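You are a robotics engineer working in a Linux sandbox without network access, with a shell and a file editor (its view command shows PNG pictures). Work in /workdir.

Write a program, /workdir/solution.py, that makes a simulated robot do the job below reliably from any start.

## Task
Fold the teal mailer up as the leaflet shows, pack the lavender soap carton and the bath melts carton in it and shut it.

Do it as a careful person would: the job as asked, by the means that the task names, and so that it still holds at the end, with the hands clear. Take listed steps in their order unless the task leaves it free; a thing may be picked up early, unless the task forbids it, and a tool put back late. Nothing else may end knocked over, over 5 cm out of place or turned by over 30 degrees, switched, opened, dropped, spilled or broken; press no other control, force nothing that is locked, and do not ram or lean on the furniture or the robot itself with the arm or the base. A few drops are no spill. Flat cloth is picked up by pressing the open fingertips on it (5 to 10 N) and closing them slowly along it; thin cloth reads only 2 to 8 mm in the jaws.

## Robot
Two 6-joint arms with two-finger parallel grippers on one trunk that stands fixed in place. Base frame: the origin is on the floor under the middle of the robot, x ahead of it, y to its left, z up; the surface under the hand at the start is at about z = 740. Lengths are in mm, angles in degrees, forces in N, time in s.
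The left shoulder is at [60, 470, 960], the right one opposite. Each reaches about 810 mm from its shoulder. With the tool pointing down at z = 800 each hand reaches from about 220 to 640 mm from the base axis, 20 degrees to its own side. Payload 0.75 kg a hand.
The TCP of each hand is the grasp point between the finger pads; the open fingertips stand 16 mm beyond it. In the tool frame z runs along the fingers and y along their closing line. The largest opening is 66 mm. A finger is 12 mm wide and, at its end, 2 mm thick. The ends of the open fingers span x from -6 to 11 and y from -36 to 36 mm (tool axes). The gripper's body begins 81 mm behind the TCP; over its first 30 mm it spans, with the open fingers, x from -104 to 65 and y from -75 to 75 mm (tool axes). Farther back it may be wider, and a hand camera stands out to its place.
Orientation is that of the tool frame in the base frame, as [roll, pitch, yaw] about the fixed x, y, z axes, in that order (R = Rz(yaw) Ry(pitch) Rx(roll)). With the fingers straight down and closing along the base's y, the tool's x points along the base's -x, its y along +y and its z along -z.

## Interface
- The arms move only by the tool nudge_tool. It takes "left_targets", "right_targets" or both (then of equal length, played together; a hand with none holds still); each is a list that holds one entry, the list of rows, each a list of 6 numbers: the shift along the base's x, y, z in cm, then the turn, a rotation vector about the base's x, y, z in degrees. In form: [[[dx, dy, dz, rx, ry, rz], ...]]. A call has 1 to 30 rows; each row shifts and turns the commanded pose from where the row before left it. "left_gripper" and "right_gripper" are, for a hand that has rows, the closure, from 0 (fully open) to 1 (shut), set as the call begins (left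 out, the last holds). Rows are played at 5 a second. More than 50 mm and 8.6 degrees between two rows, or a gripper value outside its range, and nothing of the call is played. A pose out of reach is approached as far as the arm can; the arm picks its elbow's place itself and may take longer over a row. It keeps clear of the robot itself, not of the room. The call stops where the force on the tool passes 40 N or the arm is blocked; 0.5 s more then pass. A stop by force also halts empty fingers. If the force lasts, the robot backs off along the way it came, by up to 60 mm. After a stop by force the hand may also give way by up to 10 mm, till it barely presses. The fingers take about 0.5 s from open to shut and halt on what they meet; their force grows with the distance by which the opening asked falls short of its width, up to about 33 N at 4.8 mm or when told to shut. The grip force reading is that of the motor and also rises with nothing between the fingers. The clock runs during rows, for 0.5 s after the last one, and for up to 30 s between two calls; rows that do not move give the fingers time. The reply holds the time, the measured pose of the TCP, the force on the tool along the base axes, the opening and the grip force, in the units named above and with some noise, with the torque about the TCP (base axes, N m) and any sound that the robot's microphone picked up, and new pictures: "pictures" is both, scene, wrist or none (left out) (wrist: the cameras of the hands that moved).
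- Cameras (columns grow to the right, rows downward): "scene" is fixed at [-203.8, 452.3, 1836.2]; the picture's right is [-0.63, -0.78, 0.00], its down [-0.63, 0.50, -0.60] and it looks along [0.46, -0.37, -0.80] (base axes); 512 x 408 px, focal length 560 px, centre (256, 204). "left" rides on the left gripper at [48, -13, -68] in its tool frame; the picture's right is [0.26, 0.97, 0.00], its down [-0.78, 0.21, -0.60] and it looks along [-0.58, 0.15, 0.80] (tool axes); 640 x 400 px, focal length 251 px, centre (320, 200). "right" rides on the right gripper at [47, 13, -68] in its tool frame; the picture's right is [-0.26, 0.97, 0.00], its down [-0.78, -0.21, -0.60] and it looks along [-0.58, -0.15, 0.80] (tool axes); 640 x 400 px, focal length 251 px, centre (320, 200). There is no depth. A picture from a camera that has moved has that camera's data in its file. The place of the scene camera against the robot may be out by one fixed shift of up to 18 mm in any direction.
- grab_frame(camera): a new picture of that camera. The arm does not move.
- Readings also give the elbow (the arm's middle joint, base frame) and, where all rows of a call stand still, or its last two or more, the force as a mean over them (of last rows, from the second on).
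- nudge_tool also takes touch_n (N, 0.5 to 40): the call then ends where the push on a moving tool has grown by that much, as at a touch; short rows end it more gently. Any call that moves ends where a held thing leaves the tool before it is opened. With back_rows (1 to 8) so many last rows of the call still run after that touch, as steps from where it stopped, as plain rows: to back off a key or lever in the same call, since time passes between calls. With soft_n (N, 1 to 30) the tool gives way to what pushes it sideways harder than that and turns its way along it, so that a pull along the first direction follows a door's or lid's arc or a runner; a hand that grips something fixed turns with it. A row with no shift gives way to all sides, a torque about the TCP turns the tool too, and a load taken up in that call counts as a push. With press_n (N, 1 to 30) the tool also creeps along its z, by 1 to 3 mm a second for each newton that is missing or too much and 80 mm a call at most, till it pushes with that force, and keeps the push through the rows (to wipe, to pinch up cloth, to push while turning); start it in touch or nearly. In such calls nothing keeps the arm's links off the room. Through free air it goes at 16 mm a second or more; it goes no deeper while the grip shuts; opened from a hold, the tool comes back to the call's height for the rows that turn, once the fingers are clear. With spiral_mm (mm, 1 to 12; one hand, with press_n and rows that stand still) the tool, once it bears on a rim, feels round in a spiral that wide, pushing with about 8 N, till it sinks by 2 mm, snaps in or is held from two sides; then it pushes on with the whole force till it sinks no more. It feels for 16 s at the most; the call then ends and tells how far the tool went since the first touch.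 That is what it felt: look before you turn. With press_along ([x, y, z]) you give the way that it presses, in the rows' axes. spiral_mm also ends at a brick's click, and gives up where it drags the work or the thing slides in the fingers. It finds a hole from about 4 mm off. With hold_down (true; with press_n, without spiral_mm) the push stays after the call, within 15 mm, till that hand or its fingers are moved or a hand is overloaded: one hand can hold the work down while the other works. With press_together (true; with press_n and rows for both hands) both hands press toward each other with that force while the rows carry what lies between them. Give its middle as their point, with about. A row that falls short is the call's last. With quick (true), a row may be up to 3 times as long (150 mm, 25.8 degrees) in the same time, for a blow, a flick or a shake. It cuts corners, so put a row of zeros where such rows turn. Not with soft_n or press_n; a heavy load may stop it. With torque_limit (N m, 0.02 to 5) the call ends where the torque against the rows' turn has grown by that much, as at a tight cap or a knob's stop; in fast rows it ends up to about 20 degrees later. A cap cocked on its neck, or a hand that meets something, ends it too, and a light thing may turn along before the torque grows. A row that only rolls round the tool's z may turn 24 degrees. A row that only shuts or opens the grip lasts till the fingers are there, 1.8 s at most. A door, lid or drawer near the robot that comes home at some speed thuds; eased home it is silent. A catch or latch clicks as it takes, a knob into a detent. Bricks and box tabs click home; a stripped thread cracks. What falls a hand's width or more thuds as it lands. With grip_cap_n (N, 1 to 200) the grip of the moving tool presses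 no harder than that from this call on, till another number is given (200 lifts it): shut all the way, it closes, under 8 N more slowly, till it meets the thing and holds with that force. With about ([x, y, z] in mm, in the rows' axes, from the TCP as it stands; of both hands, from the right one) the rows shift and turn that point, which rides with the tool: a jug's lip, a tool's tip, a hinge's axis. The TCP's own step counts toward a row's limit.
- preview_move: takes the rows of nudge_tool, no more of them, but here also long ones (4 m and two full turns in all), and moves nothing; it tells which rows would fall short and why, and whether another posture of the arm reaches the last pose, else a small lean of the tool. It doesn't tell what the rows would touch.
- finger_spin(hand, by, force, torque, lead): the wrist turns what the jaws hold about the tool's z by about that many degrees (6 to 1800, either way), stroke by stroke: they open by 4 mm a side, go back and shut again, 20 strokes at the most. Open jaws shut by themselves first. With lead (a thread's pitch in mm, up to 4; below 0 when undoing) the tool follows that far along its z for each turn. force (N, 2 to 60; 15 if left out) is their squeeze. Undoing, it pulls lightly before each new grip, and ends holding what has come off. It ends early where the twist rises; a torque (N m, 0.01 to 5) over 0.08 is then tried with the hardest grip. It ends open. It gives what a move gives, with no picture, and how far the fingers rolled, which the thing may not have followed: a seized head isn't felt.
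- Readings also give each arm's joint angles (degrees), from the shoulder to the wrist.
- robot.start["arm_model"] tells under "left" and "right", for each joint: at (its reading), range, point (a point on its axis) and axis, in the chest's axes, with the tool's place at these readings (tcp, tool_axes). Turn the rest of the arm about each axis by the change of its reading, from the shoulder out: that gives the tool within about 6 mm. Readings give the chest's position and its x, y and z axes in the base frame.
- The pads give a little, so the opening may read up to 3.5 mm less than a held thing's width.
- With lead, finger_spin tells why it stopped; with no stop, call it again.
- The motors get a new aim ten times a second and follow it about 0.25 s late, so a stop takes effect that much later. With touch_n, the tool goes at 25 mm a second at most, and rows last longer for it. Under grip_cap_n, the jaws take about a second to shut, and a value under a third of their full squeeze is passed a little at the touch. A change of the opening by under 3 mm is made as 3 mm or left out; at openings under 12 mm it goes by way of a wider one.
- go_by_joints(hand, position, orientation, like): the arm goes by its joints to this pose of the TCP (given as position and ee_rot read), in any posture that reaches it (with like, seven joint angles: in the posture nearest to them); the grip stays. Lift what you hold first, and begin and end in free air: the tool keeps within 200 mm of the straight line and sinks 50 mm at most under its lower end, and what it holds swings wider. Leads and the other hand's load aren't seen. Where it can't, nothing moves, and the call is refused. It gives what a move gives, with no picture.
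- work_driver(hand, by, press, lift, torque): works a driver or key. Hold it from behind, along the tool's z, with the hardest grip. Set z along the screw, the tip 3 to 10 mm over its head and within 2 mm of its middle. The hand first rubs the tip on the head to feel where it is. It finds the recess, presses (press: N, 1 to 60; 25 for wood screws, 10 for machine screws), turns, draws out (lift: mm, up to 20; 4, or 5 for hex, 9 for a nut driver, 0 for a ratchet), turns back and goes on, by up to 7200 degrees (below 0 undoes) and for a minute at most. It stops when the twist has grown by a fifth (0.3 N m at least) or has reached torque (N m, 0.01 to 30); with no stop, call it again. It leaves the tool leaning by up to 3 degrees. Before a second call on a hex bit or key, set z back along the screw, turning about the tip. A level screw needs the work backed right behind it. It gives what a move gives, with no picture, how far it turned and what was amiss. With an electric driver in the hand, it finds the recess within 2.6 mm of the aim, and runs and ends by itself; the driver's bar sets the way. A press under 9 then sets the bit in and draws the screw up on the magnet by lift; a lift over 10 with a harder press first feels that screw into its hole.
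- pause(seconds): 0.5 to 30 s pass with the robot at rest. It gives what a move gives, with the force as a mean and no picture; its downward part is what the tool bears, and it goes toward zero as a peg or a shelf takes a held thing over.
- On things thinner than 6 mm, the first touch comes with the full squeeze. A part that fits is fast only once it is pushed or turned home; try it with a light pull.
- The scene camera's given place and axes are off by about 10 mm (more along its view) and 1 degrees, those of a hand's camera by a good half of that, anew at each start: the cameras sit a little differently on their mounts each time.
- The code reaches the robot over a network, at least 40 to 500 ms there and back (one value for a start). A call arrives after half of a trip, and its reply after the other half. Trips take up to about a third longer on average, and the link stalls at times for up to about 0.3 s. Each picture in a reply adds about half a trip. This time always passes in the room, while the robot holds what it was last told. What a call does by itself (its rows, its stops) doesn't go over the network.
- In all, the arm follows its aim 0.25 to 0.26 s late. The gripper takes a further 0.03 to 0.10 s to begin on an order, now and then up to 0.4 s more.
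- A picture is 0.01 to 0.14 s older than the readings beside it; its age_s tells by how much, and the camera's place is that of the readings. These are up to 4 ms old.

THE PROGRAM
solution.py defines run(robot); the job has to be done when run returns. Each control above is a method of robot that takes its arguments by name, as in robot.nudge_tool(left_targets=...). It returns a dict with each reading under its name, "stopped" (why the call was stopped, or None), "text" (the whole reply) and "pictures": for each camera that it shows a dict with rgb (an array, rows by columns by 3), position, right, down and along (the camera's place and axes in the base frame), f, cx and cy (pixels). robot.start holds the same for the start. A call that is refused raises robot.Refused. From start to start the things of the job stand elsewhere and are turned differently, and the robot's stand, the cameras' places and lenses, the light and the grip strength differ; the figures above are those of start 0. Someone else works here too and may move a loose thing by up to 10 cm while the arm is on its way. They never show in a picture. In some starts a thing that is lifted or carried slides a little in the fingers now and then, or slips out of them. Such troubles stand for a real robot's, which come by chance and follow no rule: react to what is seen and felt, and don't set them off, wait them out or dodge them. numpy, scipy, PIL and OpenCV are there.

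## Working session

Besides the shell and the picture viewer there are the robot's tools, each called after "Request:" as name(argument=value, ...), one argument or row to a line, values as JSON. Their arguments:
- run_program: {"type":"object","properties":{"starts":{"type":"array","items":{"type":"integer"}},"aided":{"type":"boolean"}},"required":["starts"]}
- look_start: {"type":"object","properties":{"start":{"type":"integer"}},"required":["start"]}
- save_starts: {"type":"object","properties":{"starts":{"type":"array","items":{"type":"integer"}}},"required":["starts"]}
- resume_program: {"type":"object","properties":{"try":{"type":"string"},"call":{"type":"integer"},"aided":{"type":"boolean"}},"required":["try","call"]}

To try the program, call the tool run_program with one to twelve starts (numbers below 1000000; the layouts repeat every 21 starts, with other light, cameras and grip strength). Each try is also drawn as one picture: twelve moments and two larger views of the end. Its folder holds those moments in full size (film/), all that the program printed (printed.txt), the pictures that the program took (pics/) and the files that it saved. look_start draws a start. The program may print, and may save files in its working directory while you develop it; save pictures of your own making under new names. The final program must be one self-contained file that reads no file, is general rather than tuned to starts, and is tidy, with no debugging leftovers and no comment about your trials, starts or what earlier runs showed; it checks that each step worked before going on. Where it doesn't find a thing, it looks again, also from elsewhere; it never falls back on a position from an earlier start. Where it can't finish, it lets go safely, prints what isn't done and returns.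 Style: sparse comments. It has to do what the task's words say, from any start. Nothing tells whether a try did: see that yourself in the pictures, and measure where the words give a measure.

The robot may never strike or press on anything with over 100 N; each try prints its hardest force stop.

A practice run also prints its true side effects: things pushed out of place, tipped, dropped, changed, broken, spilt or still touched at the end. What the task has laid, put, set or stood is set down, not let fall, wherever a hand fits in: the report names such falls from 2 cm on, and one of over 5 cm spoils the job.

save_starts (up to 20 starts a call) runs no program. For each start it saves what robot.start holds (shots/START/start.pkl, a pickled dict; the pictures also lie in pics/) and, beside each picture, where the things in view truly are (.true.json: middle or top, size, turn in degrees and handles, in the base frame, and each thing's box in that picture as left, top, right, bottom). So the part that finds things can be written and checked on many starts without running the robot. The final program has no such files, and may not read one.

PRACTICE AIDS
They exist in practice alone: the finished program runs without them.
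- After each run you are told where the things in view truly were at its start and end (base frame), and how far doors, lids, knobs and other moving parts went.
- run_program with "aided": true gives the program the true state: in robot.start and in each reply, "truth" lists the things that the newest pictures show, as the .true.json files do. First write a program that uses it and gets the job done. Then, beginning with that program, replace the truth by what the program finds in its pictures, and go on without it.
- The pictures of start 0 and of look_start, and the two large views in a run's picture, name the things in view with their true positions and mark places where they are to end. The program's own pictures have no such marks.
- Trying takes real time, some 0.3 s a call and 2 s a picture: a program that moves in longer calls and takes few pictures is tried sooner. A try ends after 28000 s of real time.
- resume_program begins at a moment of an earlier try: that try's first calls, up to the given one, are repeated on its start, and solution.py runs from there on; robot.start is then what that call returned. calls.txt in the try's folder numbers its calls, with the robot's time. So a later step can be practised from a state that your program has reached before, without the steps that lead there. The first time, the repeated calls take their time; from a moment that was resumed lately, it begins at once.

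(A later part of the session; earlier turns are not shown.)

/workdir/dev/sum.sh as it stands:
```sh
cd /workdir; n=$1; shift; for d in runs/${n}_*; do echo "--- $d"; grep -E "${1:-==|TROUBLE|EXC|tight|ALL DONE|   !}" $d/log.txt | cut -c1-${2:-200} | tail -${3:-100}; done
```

Request:
run_program(
  starts=[1,3,4,5,7,8,9,10],
  aided=true,
)

```text
start 1: the program ran to its end; ended at 1099 s after 549 calls; force stops 0; side effects: gift box right front ear is still touched; picture: runs/085_start1/film.png
truly, at the start (base frame, mm): teal mailer middle [375.0, 124.0, 741.0], turned -87.0 degrees; lavender soap carton middle [542.0, 460.0, 749.0], turned 20.0 degrees; teal mailer inside top [379.0, 124.0, 743.0], turned -87.0 degrees; bath melts carton middle [445.0, -170.0, 749.0], turned 129.0 degrees; teal mailer left wall top middle [366.0, 284.0, 741.0], turned to 0.0 degrees (shut 90.0, open 0.0); teal mailer left inner wall middle [364.0, 318.0, 741.0], turned to 0.0 degrees (shut 90.0, open 0.0); teal mailer left outer wall middle [368.0, 249.0, 741.0], turned to -0.0 degrees (shut 90.0, open 0.0); teal mailer left back ear middle [455.0, 244.0, 741.0], turned to 0.0 degrees (shut 90.0, open 0.0); teal mailer left front ear middle [282.0, 234.0, 741.0], turned to -0.0 degrees (shut 90.0, open 0.0); teal mailer right front ear middle [295.0, 4.0, 741.0], turned to -0.0 degrees (shut 90.0, open 0.0); teal mailer right wall top middle [384.0, -35.0, 741.0], turned to 0.0 degrees (shut 90.0, open 0.0); teal mailer right outer wall middle [382.0, -1.0, 741.0], turned to -0.0 degrees (shut 90.0, open 0.0); teal mailer right inner wall middle [386.0, -70.0, 741.0], turned to 0.0 degrees (shut 90.0, open 0.0); teal mailer left lid wing middle [544.0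, 239.0, 741.0], turned to 0.0 degrees (shut 90.0, open 0.0); teal mailer back wall middle [463.0, 129.0, 741.0], turned to -0.0 degrees (shut 90.0, open 0.0); teal mailer front wall middle [287.0, 119.0, 741.0], turned to 0.0 degrees (shut 90.0, open 0.0)
truly, at the end (base frame, mm): teal mailer middle [405.0, -5.0, 742.0], turned -87.0 degrees; lavender soap carton middle [355.0, 431.0, 749.0], turned 130.0 degrees; teal mailer inside top [409.0, -5.0, 743.0], turned -87.0 degrees; teal mailer right front ear middle [377.0, -99.0, 772.0], turned to 82.2 degrees (shut 90.0, open 0.0); teal mailer right inner wall middle [411.0, -132.0, 808.0], turned to 65.8 degrees (shut 90.0, open 0.0); teal mailer right outer wall middle [410.0, -124.0, 760.0], turned to 35.2 degrees (shut 90.0, open 0.0); teal mailer left front ear middle [367.0, 91.0, 772.0], turned to 71.7 degrees (shut 90.0, open 0.0); teal mailer right back ear middle [454.0, -96.0, 779.0], turned to 81.5 degrees (shut 90.0, open 0.0); teal mailer left back ear middle [446.0, 90.0, 779.0], turned to 83.4 degrees (shut 90.0, open 0.0); teal mailer front wall middle [347.0, -7.0, 773.0], turned to 88.1 degrees (shut 90.0, open 0.0); teal mailer left outer wall middle [399.0, 120.0, 742.0], turned to 0.1 degrees (shut 90.0, open 0.0); teal mailer right lid wing middle [497.0, -100.0, 857.0], turned to 41.4 degrees (shut 90.0, open 0.0); teal mailer back wall middle [473.0, -2.0, 771.0], turned to 67.9 degrees (shut 90.0, open 0.0); teal mailer left lid wing middle [502.0, 105.0, 851.0], turned to 0.0 degrees (shut 90.0, open 0.0); teal mailer lid middle [506.0, 0.0, 851.0], turned to -0.6 degrees (shut 90.0, open 0.0); teal mailer left inner wall middle [396.0, 189.0, 742.0], turned to 0.1 degrees (shut 90.0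, open 0.0)
truly, parts that move: teal mailer left wall top turns from 90 (shut) to 0 (open) degrees: 0 at the start, -0.1 to 0.4 on the way, -0.1 at the end; teal mailer left inner wall turns from 90 (shut) to 0 (open) degrees: 0 at the start, 0 to 0.1 on the way, 0.1 at the end; teal mailer left outer wall turns from 90 (shut) to 0 (open) degrees: -0 at the start, -0 to 1 on the way, 0.1 at the end; teal mailer left back ear turns from 90 (shut) to 0 (open) degrees: 0 at the start, -39.9 to 142.9 on the way, 83.4 at the end; teal mailer left front ear turns from 90 (shut) to 0 (open) degrees: -0 at the start, -44.5 to 143 on the way, 71.7 at the end; teal mailer right front ear turns from 90 (shut) to 0 (open) degrees: -0 at the start, -44.5 to 144.4 on the way, 82.2 at the end; teal mailer right wall top turns from 90 (shut) to 0 (open) degrees: 0 at the start, -3.2 to 59.6 on the way, 29.3 at the end; teal mailer right outer wall turns from 90 (shut) to 0 (open) degrees: -0 at the start, -0 to 91.2 on the way, 35.2 at the end

start 3: the program ran to its end; ended at 1493 s after 729 calls; force stops 0; side effects: none; picture: runs/085_start3/film.png
truly, at the start (base frame, mm): teal mailer middle [303.0, 68.0, 741.0], turned -90.0 degrees; lavender soap carton middle [456.0, 439.0, 749.0], turned -54.0 degrees; teal mailer inside top [307.0, 68.0, 743.0], turned -90.0 degrees; bath melts carton middle [558.0, -111.0, 749.0], turned 90.0 degrees; teal mailer right back ear middle [390.0, -47.0, 741.0], turned to 0.0 degrees (shut 90.0, open 0.0); teal mailer right outer wall middle [303.0, -57.0, 741.0], turned to -0.0 degrees (shut 90.0, open 0.0); teal mailer right wall top middle [303.0, -92.0, 741.0], turned to 0.0 degrees (shut 90.0, open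 0.0); teal mailer right inner wall middle [303.0, -126.0, 741.0], turned to 0.0 degrees (shut 90.0, open 0.0); teal mailer right lid wing middle [478.0, -37.0, 741.0], turned to 0.0 degrees (shut 90.0, open 0.0); teal mailer back wall middle [391.0, 68.0, 741.0], turned to -0.0 degrees (shut 90.0, open 0.0); teal mailer right front ear middle [216.0, -47.0, 741.0], turned to -0.0 degrees (shut 90.0, open 0.0); teal mailer lid middle [477.0, 68.0, 741.0], turned to -0.0 degrees (shut 90.0, open 0.0); teal mailer front wall middle [215.0, 68.0, 741.0], turned to 0.0 degrees (shut 90.0, open 0.0); teal mailer left inner wall middle [303.0, 262.0, 741.0], turned to 0.0 degrees (shut 90.0, open 0.0); teal mailer left wall top middle [303.0, 228.0, 741.0], turned to 0.0 degrees (shut 90.0, open 0.0); teal mailer left back ear middle [389.0, 183.0, 741.0], turned to 0.0 degrees (shut 90.0, open 0.0)
truly, at the end (base frame, mm): teal mailer left wall top middle [397.0, 89.0, 805.0], turned to 90.3 degrees (shut 90.0, open 0.0); teal mailer right wall top middle [424.0, -90.0, 805.0], turned to 87.6 degrees (shut 90.0, open 0.0); teal mailer left outer wall middle [397.0, 92.0, 773.0], turned to 89.6 degrees (shut 90.0, open 0.0); teal mailer left lid wing middle [400.0, 77.0, 779.0], turned to 100.0 degrees (shut 90.0, open 0.0); teal mailer left inner wall middle [398.0, 85.0, 773.0], turned to 89.1 degrees (shut 90.0, open 0.0); teal mailer right lid wing middle [423.0, -78.0, 779.0], turned to 98.8 degrees (shut 90.0, open 0.0); teal mailer right outer wall middle [424.0, -93.0, 773.0], turned to 89.6 degrees (shut 90.0, open 0.0); teal mailer right inner wall middle [423.0, -86.0, 774.0], turned to 91.8 degrees (shut 90.0, open 0.0); teal mailer lid middle [411.0, -1.0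, 802.0], turned to 91.2 degrees (shut 90.0, open 0.0); teal mailer front wall middle [354.0, -9.0, 773.0], turned to 89.2 degrees (shut 90.0, open 0.0); teal mailer tuck flap middle [357.0, -9.0, 772.0], turned to 88.4 degrees (shut 90.0, open 0.0); teal mailer back wall middle [466.0, 7.0, 773.0], turned to 91.2 degrees (shut 90.0, open 0.0); mailer leaflet middle [734.0, 140.0, 873.0], turned -85.0 degrees
truly, parts that move: teal mailer right back ear turns from 90 (shut) to 0 (open) degrees: 0 at the start, -36.5 to 142 on the way, 89.5 at the end; teal mailer right outer wall turns from 90 (shut) to 0 (open) degrees: -0 at the start, -0 to 90.4 on the way, 89.6 at the end; teal mailer right wall top turns from 90 (shut) to 0 (open) degrees: 0 at the start, -0.1 to 98 on the way, 87.6 at the end; teal mailer right inner wall turns from 90 (shut) to 0 (open) degrees: 0 at the start, 0 to 101 on the way, 91.8 at the end; teal mailer right lid wing turns from 90 (shut) to 0 (open) degrees: 0 at the start, -9.5 to 167.3 on the way, 98.8 at the end; teal mailer back wall turns from 90 (shut) to 0 (open) degrees: -0 at the start, -0 to 150.3 on the way, 91.2 at the end; teal mailer right front ear turns from 90 (shut) to 0 (open) degrees: -0 at the start, -31.5 to 140.8 on the way, 89.5 at the end; teal mailer lid turns from 90 (shut) to 0 (open) degrees: -0 at the start, -4.5 to 91.2 on the way, 91.2 at the end

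start 4: the program ran to its end; ended at 1592 s after 825 calls; force stops 0; side effects: none; picture: runs/085_start4/film.png
truly, at the start (base frame, mm): teal mailer middle [394.0, -86.0, 741.0], turned 53.0 degrees; lavender soap carton middle [581.0, 403.0, 749.0], turned -7.0 degrees; teal mailer inside top [391.0, -84.0, 743.0], turned 53.0 degrees; bath melts carton middle [595.0, -174.0, 749.0], turned -72.0 degrees; teal mailer right lid wing middle [317.0, 102.0, 741.0], turned to 0.0 degrees (shut 90.0, open 0.0); teal mailer right back ear middle [393.0, 57.0, 741.0], turned to 0.0 degrees (shut 90.0, open 0.0); teal mailer right inner wall middle [510.0, 69.0, 741.0], turned to 0.0 degrees (shut 90.0, open 0.0); teal mailer right wall top middle [489.0, 42.0, 741.0], turned to 0.0 degrees (shut 90.0, open 0.0); teal mailer left outer wall middle [319.0, -187.0, 741.0], turned to -0.0 degrees (shut 90.0, open 0.0); teal mailer left wall top middle [299.0, -215.0, 741.0], turned to 0.0 degrees (shut 90.0, open 0.0); teal mailer right outer wall middle [469.0, 14.0, 741.0], turned to -0.0 degrees (shut 90.0, open 0.0); teal mailer left back ear middle [256.0, -127.0, 741.0], turned to 0.0 degrees (shut 90.0, open 0.0); teal mailer left inner wall middle [278.0, -242.0, 741.0], turned to 0.0 degrees (shut 90.0, open 0.0); teal mailer left front ear middle [395.0, -230.0, 741.0], turned to -0.0 degrees (shut 90.0, open 0.0); teal mailer lid middle [254.0, 18.0, 741.0], turned to -0.0 degrees (shut 90.0, open 0.0); teal mailer back wall middle [323.0, -34.0, 741.0], turned to -0.0 degrees (shut 90.0, open 0.0)
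truly, at the end (base frame, mm): teal mailer left wall top middle [413.0, 85.0, 805.0], turned to 84.7 degrees (shut 90.0, open 0.0); teal mailer right wall top middle [424.0, -95.0, 805.0], turned to 89.9 degrees (shut 90.0, open 0.0); teal mailer left outer wall middle [413.0, 89.0, 773.0], turned to 89.6 degrees (shut 90.0, open 0.0); teal mailer left lid wing middle [415.0, 74.0, 779.0], turned to 98.1 degrees (shut 90.0, open 0.0); teal mailer left inner wall middle [413.0, 81.0, 774.0], turned to 94.6 degrees (shut 90.0, open 0.0); teal mailer right outer wall middle [424.0, -98.0, 773.0], turned to 89.6 degrees (shut 90.0, open 0.0); teal mailer right lid wing middle [424.0, -84.0, 779.0], turned to 97.6 degrees (shut 90.0, open 0.0); teal mailer right inner wall middle [424.0, -91.0, 774.0], turned to 89.4 degrees (shut 90.0, open 0.0); teal mailer lid middle [419.0, -5.0, 802.0], turned to 91.3 degrees (shut 90.0, open 0.0); teal mailer front wall middle [362.0, -8.0, 773.0], turned to 89.3 degrees (shut 90.0, open 0.0); teal mailer back wall middle [474.0, -1.0, 773.0], turned to 91.1 degrees (shut 90.0, open 0.0)
truly, parts that move: teal mailer right lid wing turns from 90 (shut) to 0 (open) degrees: 0 at the start, -7.7 to 167.1 on the way, 97.6 at the end; teal mailer right back ear turns from 90 (shut) to 0 (open) degrees: 0 at the start, -32.3 to 142.1 on the way, 89.5 at the end; teal mailer right inner wall turns from 90 (shut) to 0 (open) degrees: 0 at the start, -0.1 to 109.6 on the way, 89.4 at the end; teal mailer right wall top turns from 90 (shut) to 0 (open) degrees: 0 at the start, -1.4 to 94.2 on the way, 89.9 at the end; teal mailer left outer wall turns from 90 (shut) to 0 (open) degrees: -0 at the start, -0 to 90.4 on the way, 89.6 at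 the end; teal mailer left wall top turns from 90 (shut) to 0 (open) degrees: 0 at the start, -0.1 to 98.4 on the way, 84.7 at the end; teal mailer right outer wall turns from 90 (shut) to 0 (open) degrees: -0 at the start, -0 to 91.7 on the way, 89.6 at the end; teal mailer left back ear turns from 90 (shut) to 0 (open) degrees: 0 at the start, -32.3 to 140.9 on the way, 89.5 at the end

start 5: the program ran to its end; ended at 1344 s after 733 calls; force stops 0; side effects: none; picture: runs/085_start5/film.png
truly, at the start (base frame, mm): teal mailer middle [316.0, -83.0, 741.0], turned -93.0 degrees; lavender soap carton middle [471.0, 272.0, 749.0], turned 158.0 degrees; teal mailer inside top [320.0, -84.0, 743.0], turned -93.0 degrees; bath melts carton middle [479.0, -293.0, 749.0], turned 49.0 degrees; teal mailer left inner wall middle [327.0, 110.0, 741.0], turned to 0.0 degrees (shut 90.0, open 0.0); teal mailer left wall top middle [325.0, 76.0, 741.0], turned to 0.0 degrees (shut 90.0, open 0.0); teal mailer left outer wall middle [323.0, 41.0, 741.0], turned to -0.0 degrees (shut 90.0, open 0.0); teal mailer left front ear middle [236.0, 36.0, 741.0], turned to -0.0 degrees (shut 90.0, open 0.0); teal mailer left back ear middle [409.0, 27.0, 741.0], turned to 0.0 degrees (shut 90.0, open 0.0); teal mailer right wall top middle [307.0, -243.0, 741.0], turned to 0.0 degrees (shut 90.0, open 0.0); teal mailer right inner wall middle [305.0, -277.0, 741.0], turned to 0.0 degrees (shut 90.0, open 0.0); teal mailer right outer wall middle [309.0, -208.0, 741.0], turned to -0.0 degrees (shut 90.0, open 0.0); teal mailer left lid wing middle [496.0, 12.0, 741.0], turned to 0.0 degrees (shut 90.0, open 0.0); teal mailer right back ear middle [396.0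, -203.0, 741.0], turned to 0.0 degrees (shut 90.0, open 0.0); teal mailer front wall middle [228.0, -78.0, 741.0], turned to 0.0 degrees (shut 90.0, open 0.0); teal mailer back wall middle [404.0, -88.0, 741.0], turned to -0.0 degrees (shut 90.0, open 0.0)
truly, at the end (base frame, mm): teal mailer right wall top middle [411.0, -93.0, 804.0], turned to 92.8 degrees (shut 90.0, open 0.0); teal mailer left wall top middle [402.0, 87.0, 804.0], turned to 92.4 degrees (shut 90.0, open 0.0); teal mailer right lid wing middle [411.0, -82.0, 779.0], turned to 97.0 degrees (shut 90.0, open 0.0); teal mailer right outer wall middle [411.0, -97.0, 773.0], turned to 89.6 degrees (shut 90.0, open 0.0); teal mailer left outer wall middle [401.0, 90.0, 773.0], turned to 89.6 degrees (shut 90.0, open 0.0); teal mailer left lid wing middle [403.0, 75.0, 779.0], turned to 99.9 degrees (shut 90.0, open 0.0); teal mailer right inner wall middle [411.0, -90.0, 773.0], turned to 86.5 degrees (shut 90.0, open 0.0); teal mailer left inner wall middle [402.0, 83.0, 773.0], turned to 87.0 degrees (shut 90.0, open 0.0); teal mailer lid middle [407.0, -3.0, 802.0], turned to 91.2 degrees (shut 90.0, open 0.0); teal mailer front wall middle [349.0, -6.0, 773.0], turned to 89.2 degrees (shut 90.0, open 0.0); teal mailer tuck flap middle [352.0, -6.0, 772.0], turned to 88.4 degrees (shut 90.0, open 0.0); teal mailer back wall middle [462.0, 0.0, 773.0], turned to 91.2 degrees (shut 90.0, open 0.0)
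truly, parts that move: teal mailer left inner wall turns from 90 (shut) to 0 (open) degrees: 0 at the start, 0 to 107.7 on the way, 87 at the end; teal mailer left wall top turns from 90 (shut) to 0 (open) degrees: 0 at the start, -0.1 to 98.2 on the way, 92.4 at the end; teal mailer left outer wall turns from 90 (shut) to 0 (open) degrees: -0 at the start, -0 to 90.4 on the way, 89.6 at the end; teal mailer left front ear turns from 90 (shut) to 0 (open) degrees: -0 at the start, -31.9 to 141.6 on the way, 89.5 at the end; teal mailer left back ear turns from 90 (shut) to 0 (open) degrees: 0 at the start, -29.2 to 140.3 on the way, 89.5 at the end; teal mailer right wall top turns from 90 (shut) to 0 (open) degrees: 0 at the start, -0.1 to 95.2 on the way, 92.8 at the end; teal mailer right inner wall turns from 90 (shut) to 0 (open) degrees: 0 at the start, 0 to 110.6 on the way, 86.5 at the end; teal mailer right outer wall turns from 90 (shut) to 0 (open) degrees: -0 at the start, -0 to 91 on the way, 89.6 at the end

start 7: the program ran to its end; ended at 1412 s after 719 calls; force stops 0; side effects: none; picture: runs/085_start7/film.png
truly, at the start (base frame, mm): teal mailer middle [300.0, -89.0, 741.0], turned -62.0 degrees; lavender soap carton middle [533.0, 170.0, 749.0], turned 22.0 degrees; teal mailer inside top [304.0, -87.0, 743.0], turned -62.0 degrees; bath melts carton middle [594.0, -296.0, 749.0], turned -92.0 degrees; teal mailer right inner wall middle [391.0, -260.0, 741.0], turned to 0.0 degrees (shut 90.0, open 0.0); teal mailer right wall top middle [375.0, -230.0, 741.0], turned to 0.0 degrees (shut 90.0, open 0.0); teal mailer left back ear middle [323.0, 53.0, 741.0], turned to 0.0 degrees (shut 90.0, open 0.0); teal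 mailer right outer wall middle [359.0, -199.0, 741.0], turned to -0.0 degrees (shut 90.0, open 0.0); teal mailer left lid wing middle [405.0, 86.0, 741.0], turned to 0.0 degrees (shut 90.0, open 0.0); teal mailer right back ear middle [431.0, -150.0, 741.0], turned to 0.0 degrees (shut 90.0, open 0.0); teal mailer left wall top middle [226.0, 52.0, 741.0], turned to 0.0 degrees (shut 90.0, open 0.0); teal mailer left outer wall middle [242.0, 22.0, 741.0], turned to -0.0 degrees (shut 90.0, open 0.0); teal mailer left inner wall middle [209.0, 83.0, 741.0], turned to 0.0 degrees (shut 90.0, open 0.0); teal mailer right front ear middle [278.0, -231.0, 741.0], turned to -0.0 degrees (shut 90.0, open 0.0); teal mailer back wall middle [378.0, -47.0, 741.0], turned to -0.0 degrees (shut 90.0, open 0.0); teal mailer lid middle [455.0, -7.0, 741.0], turned to -0.0 degrees (shut 90.0, open 0.0)
truly, at the end (base frame, mm): teal mailer right wall top middle [416.0, -99.0, 805.0], turned to 90.3 degrees (shut 90.0, open 0.0); teal mailer left wall top middle [415.0, 82.0, 804.0], turned to 93.4 degrees (shut 90.0, open 0.0); teal mailer left outer wall middle [415.0, 85.0, 773.0], turned to 89.6 degrees (shut 90.0, open 0.0); teal mailer right outer wall middle [416.0, -102.0, 773.0], turned to 89.6 degrees (shut 90.0, open 0.0); teal mailer right lid wing middle [416.0, -86.0, 779.0], turned to 99.8 degrees (shut 90.0, open 0.0); teal mailer left lid wing middle [416.0, 69.0, 779.0], turned to 100.3 degrees (shut 90.0, open 0.0); teal mailer right inner wall middle [416.0, -95.0, 773.0], turned to 89.0 degrees (shut 90.0, open 0.0); teal mailer left inner wall middle [415.0, 78.0, 773.0], turned to 86.0 degrees (shut 90.0, open 0.0); teal mailer lid middle [416.0, -8.0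, 802.0], turned to 91.2 degrees (shut 90.0, open 0.0); teal mailer front wall middle [358.0, -9.0, 773.0], turned to 89.2 degrees (shut 90.0, open 0.0); teal mailer tuck flap middle [361.0, -9.0, 772.0], turned to 88.4 degrees (shut 90.0, open 0.0); teal mailer back wall middle [471.0, -8.0, 773.0], turned to 91.2 degrees (shut 90.0, open 0.0)
truly, parts that move: teal mailer right inner wall turns from 90 (shut) to 0 (open) degrees: 0 at the start, 0 to 109.9 on the way, 89 at the end; teal mailer right wall top turns from 90 (shut) to 0 (open) degrees: 0 at the start, -0.1 to 92.1 on the way, 90.3 at the end; teal mailer left back ear turns from 90 (shut) to 0 (open) degrees: 0 at the start, -47.6 to 145.2 on the way, 89.5 at the end; teal mailer right outer wall turns from 90 (shut) to 0 (open) degrees: -0 at the start, -0 to 91.5 on the way, 89.6 at the end; teal mailer left lid wing turns from 90 (shut) to 0 (open) degrees: 0 at the start, 0 to 169.5 on the way, 100.3 at the end; teal mailer right back ear turns from 90 (shut) to 0 (open) degrees: 0 at the start, -47.6 to 137.1 on the way, 89.5 at the end; teal mailer left wall top turns from 90 (shut) to 0 (open) degrees: 0 at the start, -0.1 to 98.2 on the way, 93.4 at the end; teal mailer left outer wall turns from 90 (shut) to 0 (open) degrees: -0 at the start, -0 to 90.4 on the way, 89.6 at the end

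start 8: the program ran to its end; ended at 1495 s after 793 calls; force stops 0; side effects: none; picture: runs/085_start8/film.png
truly, at the start (base frame, mm): teal mailer middle [299.0, -43.0, 741.0], turned -65.0 degrees; lavender soap carton middle [574.0, 165.0, 749.0], turned 53.0 degrees; teal mailer inside top [303.0, -42.0, 743.0], turned -65.0 degrees; bath melts carton middle [514.0, -342.0, 749.0], turned -55.0 degrees; teal mailer right inner wall middle [380.0, -220.0, 741.0], turned to 0.0 degrees (shut 90.0, open 0.0); teal mailer right wall top middle [365.0, -189.0, 741.0], turned to 0.0 degrees (shut 90.0, open 0.0); teal mailer right outer wall middle [351.0, -157.0, 741.0], turned to -0.0 degrees (shut 90.0, open 0.0); teal mailer right back ear middle [426.0, -112.0, 741.0], turned to 0.0 degrees (shut 90.0, open 0.0); teal mailer right front ear middle [268.0, -184.0, 741.0], turned to -0.0 degrees (shut 90.0, open 0.0); teal mailer left outer wall middle [247.0, 70.0, 741.0], turned to -0.0 degrees (shut 90.0, open 0.0); teal mailer left back ear middle [330.0, 97.0, 741.0], turned to 0.0 degrees (shut 90.0, open 0.0); teal mailer left wall top middle [233.0, 102.0, 741.0], turned to 0.0 degrees (shut 90.0, open 0.0); teal mailer left inner wall middle [218.0, 133.0, 741.0], turned to 0.0 degrees (shut 90.0, open 0.0); teal mailer right lid wing middle [502.0, -66.0, 741.0], turned to 0.0 degrees (shut 90.0, open 0.0); teal mailer left front ear middle [172.0, 25.0, 741.0], turned to -0.0 degrees (shut 90.0, open 0.0); teal mailer back wall middle [379.0, -7.0, 741.0], turned to -0.0 degrees (shut 90.0, open 0.0)
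truly, at the end (base frame, mm): teal mailer left wall top middle [404.0, 93.0, 804.0], turned to 93.0 degrees (shut 90.0, open 0.0); teal mailer right wall top middle [416.0, -87.0, 804.0], turned to 92.7 degrees (shut 90.0, open 0.0); teal mailer left outer wall middle [403.0, 96.0, 773.0], turned to 89.6 degrees (shut 90.0, open 0.0); teal mailer left lid wing middle [405.0, 82.0, 779.0], turned to 97.4 degrees (shut 90.0, open 0.0); teal mailer left inner wall middle [404.0, 89.0, 773.0], turned to 86.4 degrees (shut 90.0, open 0.0); teal mailer right outer wall middle [416.0, -90.0, 773.0], turned to 89.6 degrees (shut 90.0, open 0.0); teal mailer right lid wing middle [416.0, -75.0, 779.0], turned to 99.3 degrees (shut 90.0, open 0.0); teal mailer right inner wall middle [415.0, -83.0, 773.0], turned to 86.6 degrees (shut 90.0, open 0.0); teal mailer lid middle [410.0, 3.0, 802.0], turned to 91.2 degrees (shut 90.0, open 0.0); teal mailer front wall middle [353.0, -1.0, 773.0], turned to 89.2 degrees (shut 90.0, open 0.0); teal mailer tuck flap middle [356.0, -1.0, 772.0], turned to 88.4 degrees (shut 90.0, open 0.0); teal mailer back wall middle [465.0, 7.0, 773.0], turned to 91.2 degrees (shut 90.0, open 0.0)
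truly, parts that move: teal mailer right inner wall turns from 90 (shut) to 0 (open) degrees: 0 at the start, 0 to 107 on the way, 86.6 at the end; teal mailer right wall top turns from 90 (shut) to 0 (open) degrees: 0 at the start, -0.1 to 97.9 on the way, 92.7 at the end; teal mailer right outer wall turns from 90 (shut) to 0 (open) degrees: -0 at the start, -0 to 90.4 on the way, 89.6 at the end; teal mailer right back ear turns from 90 (shut) to 0 (open) degrees: 0 at the start, -29.5 to 140.3 on the way, 89.5 at the end; teal mailer right front ear turns from 90 (shut) to 0 (open) degrees: -0 at the start, -33.2 to 141.3 on the way, 89.5 at the end; teal mailer left outer wall turns from 90 (shut) to 0 (open) degrees: -0 at the start, -1.3 to 90.4 on the way, 89.6 at the end; teal mailer left back ear turns from 90 (shut) to 0 (open) degrees: 0 at the start, -29.5 to 142.1 on the way, 89.5 at the end; teal mailer left wall top turns from 90 (shut) to 0 (open) degrees: 0 at the start, -0.1 to 98.3 on the way, 93 at the end

start 9: the program ran to its end; ended at 1355 s after 737 calls; force stops 0; side effects: none; picture: runs/085_start9/film.png
truly, at the start (base frame, mm): teal mailer middle [296.0, 6.0, 741.0], turned -123.0 degrees; lavender soap carton middle [341.0, 318.0, 749.0], turned 131.0 degrees; teal mailer inside top [300.0, 4.0, 743.0], turned -123.0 degrees; bath melts carton middle [338.0, -290.0, 749.0], turned -126.0 degrees; teal mailer left outer wall middle [365.0, 111.0, 741.0], turned to -0.0 degrees (shut 90.0, open 0.0); teal mailer left front ear middle [287.0, 150.0, 741.0], turned to -0.0 degrees (shut 90.0, open 0.0); teal mailer left wall top middle [384.0, 140.0, 741.0], turned to 0.0 degrees (shut 90.0, open 0.0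); teal mailer left inner wall middle [403.0, 168.0, 741.0], turned to 0.0 degrees (shut 90.0, open 0.0); teal mailer left back ear middle [432.0, 55.0, 741.0], turned to 0.0 degrees (shut 90.0, open 0.0); teal mailer right back ear middle [306.0, -138.0, 741.0], turned to 0.0 degrees (shut 90.0, open 0.0); teal mailer front wall middle [223.0, 54.0, 741.0], turned to 0.0 degrees (shut 90.0, open 0.0); teal mailer right lid wing middle [385.0, -178.0, 741.0], turned to 0.0 degrees (shut 90.0, open 0.0); teal mailer right outer wall middle [228.0, -98.0, 741.0], turned to -0.0 degrees (shut 90.0, open 0.0); teal mailer back wall middle [370.0, -42.0, 741.0], turned to -0.0 degrees (shut 90.0, open 0.0); teal mailer lid middle [442.0, -90.0, 741.0], turned to -0.0 degrees (shut 90.0, open 0.0); teal mailer left lid wing middle [500.0, -2.0, 741.0], turned to 0.0 degrees (shut 90.0, open 0.0)
truly, at the end (base frame, mm): teal mailer left wall top middle [400.0, 86.0, 804.0], turned to 93.4 degrees (shut 90.0, open 0.0); teal mailer right wall top middle [415.0, -93.0, 804.0], turned to 91.7 degrees (shut 90.0, open 0.0); teal mailer left outer wall middle [399.0, 90.0, 773.0], turned to 89.6 degrees (shut 90.0, open 0.0); teal mailer left lid wing middle [402.0, 74.0, 779.0], turned to 100.8 degrees (shut 90.0, open 0.0); teal mailer right lid wing middle [415.0, -82.0, 779.0], turned to 96.5 degrees (shut 90.0, open 0.0); teal mailer right outer wall middle [416.0, -97.0, 773.0], turned to 89.6 degrees (shut 90.0, open 0.0); teal mailer left inner wall middle [400.0, 83.0, 773.0], turned to 85.9 degrees (shut 90.0, open 0.0); teal mailer right inner wall middle [415.0, -90.0, 773.0], turned to 87.7 degrees (shut 90.0, open 0.0); teal mailer lid middle [408.0, -3.0,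 802.0], turned to 91.2 degrees (shut 90.0, open 0.0); teal mailer front wall middle [351.0, -8.0, 773.0], turned to 89.2 degrees (shut 90.0, open 0.0); teal mailer tuck flap middle [354.0, -8.0, 772.0], turned to 88.4 degrees (shut 90.0, open 0.0); teal mailer back wall middle [463.0, 1.0, 773.0], turned to 91.2 degrees (shut 90.0, open 0.0); mailer leaflet middle [704.0, 36.0, 873.0], turned -90.0 degrees
truly, parts that move: teal mailer left outer wall turns from 90 (shut) to 0 (open) degrees: -0 at the start, -0.5 to 90.4 on the way, 89.6 at the end; teal mailer left front ear turns from 90 (shut) to 0 (open) degrees: -0 at the start, -27.8 to 139.7 on the way, 89.5 at the end; teal mailer left wall top turns from 90 (shut) to 0 (open) degrees: 0 at the start, -0.1 to 98.4 on the way, 93.4 at the end; teal mailer left inner wall turns from 90 (shut) to 0 (open) degrees: 0 at the start, 0 to 107.7 on the way, 85.9 at the end; teal mailer left back ear turns from 90 (shut) to 0 (open) degrees: 0 at the start, -51.7 to 145.4 on the way, 89.5 at the end; teal mailer right back ear turns from 90 (shut) to 0 (open) degrees: 0 at the start, -51.7 to 140 on the way, 89.5 at the end; teal mailer front wall turns from 90 (shut) to 0 (open) degrees: 0 at the start, 0 to 148.5 on the way, 89.2 at the end; teal mailer right lid wing turns from 90 (shut) to 0 (open) degrees: 0 at the start, -8.9 to 165.7 on the way, 96.5 at the end

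start 10: the program ran to its end; ended at 1331 s after 733 calls; force stops 0; side effects: none; picture: runs/085_start10/film.png
truly, at the start (base frame, mm): teal mailer middle [305.0, 35.0, 741.0], turned -127.0 degrees; lavender soap carton middle [542.0, 227.0, 749.0], turned 121.0 degrees; teal mailer inside top [309.0, 33.0, 743.0], turned -127.0 degrees; bath melts carton middle [310.0, -218.0, 749.0], turned -154.0 degrees; teal mailer left wall top middle [402.0, 162.0, 741.0], turned to 0.0 degrees (shut 90.0, open 0.0); teal mailer left outer wall middle [381.0, 134.0, 741.0], turned to -0.0 degrees (shut 90.0, open 0.0); teal mailer left inner wall middle [423.0, 189.0, 741.0], turned to 0.0 degrees (shut 90.0, open 0.0); teal mailer left front ear middle [306.0, 179.0, 741.0], turned to -0.0 degrees (shut 90.0, open 0.0); teal mailer left back ear middle [444.0, 74.0, 741.0], turned to 0.0 degrees (shut 90.0, open 0.0); teal mailer right back ear middle [305.0, -109.0, 741.0], turned to 0.0 degrees (shut 90.0, open 0.0); teal mailer right lid wing middle [381.0, -155.0, 741.0], turned to 0.0 degrees (shut 90.0, open 0.0); teal mailer front wall middle [236.0, 88.0, 741.0], turned to 0.0 degrees (shut 90.0, open 0.0); teal mailer back wall middle [376.0, -18.0, 741.0], turned to -0.0 degrees (shut 90.0, open 0.0); teal mailer right outer wall middle [230.0, -64.0, 741.0], turned to -0.0 degrees (shut 90.0, open 0.0); teal mailer lid middle [444.0, -71.0, 741.0], turned to -0.0 degrees (shut 90.0, open 0.0); teal mailer right wall top middle [209.0, -92.0, 741.0], turned to 0.0 degrees (shut 90.0, open 0.0)
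truly, at the end (base frame, mm): teal mailer middle [423.0, 8.0, 749.0], turned -85.0 degrees; lavender soap carton middle [353.0, 411.0, 749.0], turned 130.0 degrees; teal mailer inside top [427.0, 8.0, 750.0], turned -85.0 degrees; bath melts carton middle [347.0, -410.0, 749.0], turned -130.0 degrees; teal mailer left front ear middle [344.0, 96.0, 792.0], turned to 78.5 degrees (shut 90.0, open 0.0); teal mailer right inner wall middle [441.0, -51.0, 843.0], turned to 2.5 degrees (shut 90.0, open 0.0); teal mailer right front ear middle [360.0, -105.0, 787.0], turned to 48.2 degrees (shut 90.0, open 0.0); teal mailer right wall top middle [438.0, -64.0, 812.0], turned to 1.5 degrees (shut 90.0, open 0.0); teal mailer left inner wall middle [405.0, 201.0, 749.0], turned to 0.0 degrees (shut 90.0, open 0.0); teal mailer left wall top middle [408.0, 167.0, 749.0], turned to 0.2 degrees (shut 90.0, open 0.0); teal mailer right outer wall middle [435.0, -75.0, 779.0], turned to 107.6 degrees (shut 90.0, open 0.0); teal mailer left outer wall middle [412.0, 132.0, 749.0], turned to 0.1 degrees (shut 90.0, open 0.0); teal mailer left back ear middle [496.0, 109.0, 771.0], turned to 82.1 degrees (shut 90.0, open 0.0); teal mailer front wall middle [340.0, 0.0, 771.0], turned to 21.5 degrees (shut 90.0, open 0.0); teal mailer right back ear middle [515.0, -86.0, 768.0], turned to 61.1 degrees (shut 90.0, open 0.0); teal mailer left lid wing middle [586.0, 129.0, 760.0], turned to 0.0 degrees (shut 90.0, open 0.0)
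truly, parts that move: teal mailer left wall top turns from 90 (shut) to 0 (open) degrees: 0 at the start, -0.1 to 0.6 on the way, 0.2 at the end; teal mailer left outer wall turns from 90 (shut) to 0 (open) degrees: -0 at the start, -1.7 to 0.9 on the way, 0.1 at the end; teal mailer left inner wall turns from 90 (shut) to 0 (open) degrees: 0 at the start, 0 to 1 on the way, 0 at the end; teal mailer left front ear turns from 90 (shut) to 0 (open) degrees: -0 at the start, -25 to 141.1 on the way, 78.5 at the end; teal mailer left back ear turns from 90 (shut) to 0 (open) degrees: 0 at the start, -36.8 to 141.3 on the way, 82.1 at the end; teal mailer right back ear turns from 90 (shut) to 0 (open) degrees: 0 at the start, -36.8 to 156.9 on the way, 61.1 at the end; teal mailer right lid wing turns from 90 (shut) to 0 (open) degrees: 0 at the start, 0 to 107.1 on the way, 54.6 at the end; teal mailer front wall turns from 90 (shut) to 0 (open) degrees: 0 at the start, 0 to 147.2 on the way, 21.5 at the end
```

```bash
cd /workdir && cp -r src tmp/src_085 && sh dev/sum.sh 085 'TROUBLE|EXC|tight|ALL DONE|limit' 200 20
```

```text
--- runs/085_start1
TROUBLE roll the right side wall Failed('the right hand found nothing to press on')
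EXC Refused('it found no way there; nothing moved') main:1732 do:1574 achieve_folds:1555 achieve:1729 achieve:1544 let_go:916 sync:224 call:67 _answer:53
--- runs/085_start10
TROUBLE roll the right side wall Failed('the right hand found nothing to press on')
TROUBLE roll the right side wall Failed('the right hand found nothing to press on')
TROUBLE roll the right side wall Failed('the right hand found nothing to press on')
EXC Failed(Failed('the right hand found nothing to press on')) main:1732 do:1574 achieve_folds:1555 achieve:1729 achieve:1549
--- runs/085_start3
ALL DONE
--- runs/085_start4
ALL DONE
--- runs/085_start5
ALL DONE
--- runs/085_start7
ALL DONE
--- runs/085_start8
ALL DONE
--- runs/085_start9
ALL DONE
```

```bash
cd /workdir && awk '/== fold the right ears/{f=1} f' runs/085_start1/log.txt | cut -c1-210 | head -90
```

```text
#380 791s == fold the right ears in  | 407,-3 -90.0  LBE=84 LFE=84 RBE=82 RFE=85 
CK 380
   loc 21 [-0.  -0.  -0.5] 37 mis 0,0 F=91(80)
#392 813s nudge r:e-3,-3,-6 F-5,-2,-1 | 409,-1 -87.0  FW=92 
#395 824s nudge r:e2,-4,-4 F5,0,-2 | 411,0 -86.0  BW=92 L=10 RLW=32 
   edge felt -0.1
#405 849s pried 44 slip 0.3 floor 0.4 r:e-1,0,-1 F-5,-10,6 | 411,0 -86.0  BW=91 RIW=35 RLW=12 RWT=11 
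   loc 22 [-0.3 -0.6 -0.2] 31 mis 2,0 RT=4 RI=14 RW=12(12)
#414 866s low r:e-1,0,0 F2,0,-2 | 411,0 -86.0  RIW=16 
#415 868s up r:e-1,1,0 F-2,-1,1 | 411,0 -86.0   
#416 869s up r:e-1,-1,-2 F2,0,-3 | 411,0 -86.0  RIW=18 ROW=8 RWT=3 
#417 870s up r:e-1,-1,-2 F3,0,-3 | 411,0 -86.0  ROW=25 
#418 872s up r:e-1,-1,0 F1,0,-3 | 411,0 -86.0  BW=87 FW=89 ROW=46 
#419 873s up r:e0,-4,-1 F-2,-5,-2 | 411,0 -86.0  BW=85 RBE=86 RFE=87 RIW=10 RLW=15 ROW=66 
#420 874s up r:e-2,-2,1 F-1,-1,-1 | 411,0 -86.0  RBE=89 RFE=89 RIW=17 RLW=12 ROW=86 RWT=3 
#422 879s let go r:e0,-2,0 F0,0,2 | 411,0 -86.0  RBE=82 RFE=85 ROW=44 
   loc 23 [-0.4 -0.8 -0. ] 28 mis 1,0 B=84(84) RO=43(44) RW=13(12)
#428 894s nudge r:e0,-4,0 F5,0,-1 | 411,0 -86.0  BW=92 L=7 RBE=88 RLW=26 ROW=42 
#432 908s over r:e1,-4,3 F-2,-4,2 | 411,1 -86.0  BW=72 RBE=82 RFE=87 RIW=21 RLW=58 ROW=69 
#433 909s over r:e3,-4,3 F-2,-6,3 | 411,1 -86.0  BW=69 RBE=90 RFE=90 RIW=5 RLW=84 ROW=90 RWT=-3 
#434 910s over r:e3,-3,4 F0,-9,5 | 411,1 -86.0  RIW=14 RLW=106 RWT=6 
#435 911s over r:e2,-1,3 F1,-4,7 | 411,0 -86.0  RBE=93 RIW=35 RLW=55 RWT=29 
#436 912s over r:e3,-2,2 F2,-1,6 | 411,0 -86.0  RWT=50 
#437 913s roll 108 w29.5 r:e3,-2,6 F-2,0,13 | 411,0 -86.0  RBE=104 RWT=60 
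#438 915s roll 122 w26.9 r:e3,-2,10 F-8,-7,18 | 411,1 -86.0  RFE=98 
#439 916s roll 134 w31.0 r:e9,0,16 F-3,-4,15 | 411,1 -86.0  FW=88 RFE=116 RIW=68 RWT=43 
#440 917s roll 143 w37.4 r:e5,2,10 F-1,-2,7 | 411,1 -86.0  RBE=89 RFE=89 RIW=99 ROW=89 RWT=35 
#441 918s roll 150 w38.2 r:e6,4,17 F-4,-4,17 | 411,1 -86.0  RIW=104 RWT=33 
#442 920s shut w33.8 r:e6,5,20 F-7,-9,20 | 411,1 -86.0  RIW=111 RWT=31 
#443 921s shut w33.1 r:e6,10,18 F-1,-3,13 | 411,1 -86.0   
#446 925s pinched w36.5 r:e3,13,16 F3,6,0 | 410,0 -86.0  RIW=107 
#447 927s drawn w36.0 r:e3,13,20 F1,1,23 | 410,0 -86.0   
#448 928s drawn w37.9 r:e4,14,24 F-2,1,25 | 410,0 -86.0  BW=71 
#450 931s loose w34.1 r:e4,13,24 F-2,-1,16 | 410,0 -86.0  RIW=112 
#453 935s pinched w35.5 r:e2,12,12 F4,7,0 | 409,0 -87.0  RIW=110 
#454 937s drawn w34.8 r:e2,12,16 F2,3,25 | 409,0 -87.0  RWT=33 
#455 938s drawn w34.8 r:e2,12,22 F-4,-2,28 | 409,0 -87.0  BW=72 
#457 941s loose w31.2 r:e3,11,22 F-4,-4,15 | 409,0 -87.0  RIW=113 RWT=35 
#460 944s pinched w30.5 r:e1,9,9 F1,2,-2 | 408,-1 -87.0  BW=74 RWT=37 
#461 947s drawn w28.8 r:e1,8,13 F-2,0,26 | 408,-1 -87.0  RWT=39 
#462 948s drawn w28.6 r:e2,8,16 F-2,-1,28 | 408,-1 -87.0  RWT=42 
#464 951s loose w21.1 r:e2,5,15 F-3,-3,9 | 408,-1 -87.0  BW=76 RIW=117 RWT=46 
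   ! 466 stopped in row 5 (right hand): the held thing left the tool; the commanded pose is now the measured one
#472 965s seated 0 r:e0,0,0 F1,0,17 | 406,-4 -89.0  RBE=85 RFE=85 RIW=84 ROW=41 RWT=35 
   loc 24 [ 0.1 -1.4  0.3] 59 mis 2,1,1 B=78 RO=43(43) RT=90(31) RI=9(71) RW=55(54)
#481 982s == roll the right side wall  | 406,-3 -89.0  LBE=84 LFE=84 RBE=82 RFE=85 RIW=71 RLW=54 ROW=43 RWT=31 
   loc 25 [ 0.3 -1.6  0.4] 28 mis 1,1 RT=90(31) RI=7(71) RW=55
#493 1005s nudge r:e-3,0,-4 F-5,-1,0 | 410,-3 -85.0  FW=91 RFE=87 
#497 1018s nudge r:e-3,3,-2 F3,2,-2 | 410,-3 -85.0   
#501 1030s over r:e0,8,9 F-4,-1,8 | 410,-3 -85.0  BW=66 RBE=101 RIW=81 RLW=41 ROW=51 RWT=36 
#502 1031s over r:e0,4,3 F0,-1,-2 | 410,-3 -85.0  FW=90 RBE=82 RIW=68 ROW=73 RWT=31 
#503 1033s over r:e-1,-2,1 F-1,-5,0 | 410,-3 -85.0  RBE=93 RFE=90 ROW=90 
#504 1035s roll 108 w27.4 r:e-2,1,0 F2,6,3 | 412,0 -84.0  RBE=87 RIW=83 ROW=86 RWT=34 
#505 1036s roll 122 w27.1 r:e-2,-1,3 F-4,0,10 | 412,0 -84.0  RIW=98 ROW=87 RWT=25 
#506 1037s roll 134 w31.7 r:e2,0,4 F-2,-1,6 | 412,0 -84.0  RBE=89 RIW=105 ROW=89 RWT=28 
#507 1038s roll 143 w37.2 r:e4,4,10 F-1,0,8 | 412,0 -84.0   
#508 1039s roll 150 w38.6 r:e5,5,17 F-7,-7,19 | 412,0 -84.0   
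#509 1040s shut w36.7 r:e6,8,21 F-9,-12,21 | 412,0 -84.0  RIW=109 
#510 1041s shut w37.2 r:e6,12,20 F-5,-7,17 | 412,0 -84.0   
#513 1045s pinched w38.6 r:e5,16,16 F3,6,0 | 412,-1 -84.0   
#514 1047s drawn w37.9 r:e5,16,22 F-1,1,28 | 412,-1 -84.0   
#515 1048s drawn w39.6 r:e6,17,27 F-2,-2,27 | 412,-1 -84.0   
#517 1051s loose w39.1 r:e6,17,27 F-2,0,19 | 412,-1 -84.0   
#520 1055s pinched w37.7 r:e3,15,16 F2,4,1 | 411,-2 -85.0   
#521 1057s drawn w37.2 r:e3,15,22 F0,0,32 | 411,-2 -85.0   
#522 1058s drawn w37.2 r:e3,15,29 F-7,-7,38 | 411,-2 -85.0   
#524 1062s loose w37.0 r:e3,15,29 F-6,-5,22 | 411,-2 -85.0   
#527 1066s pinched w37.2 r:e3,15,16 F1,3,1 | 411,-2 -85.0  RWT=26 
#528 1068s drawn w36.7 r:e3,15,21 F0,1,35 | 411,-2 -85.0   
#529 1070s drawn w38.4 r:e3,16,27 F-4,0,38 | 411,-2 -85.0   
#531 1073s loose w39.4 r:e3,17,27 F-6,-5,19 | 411,-2 -85.0   
   ! 533 stopped in row 6 (right hand): the held thing left the tool; the commanded pose is now the measured one
TROUBLE roll the right side wall Failed('the right hand found nothing to press on')
EXC Refused('it found no way there; nothing moved') main:1732 do:1574 achieve_folds:1555 achieve:1729 achieve:1544 let_go:916 sync:224 call:67 _answer:53
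```

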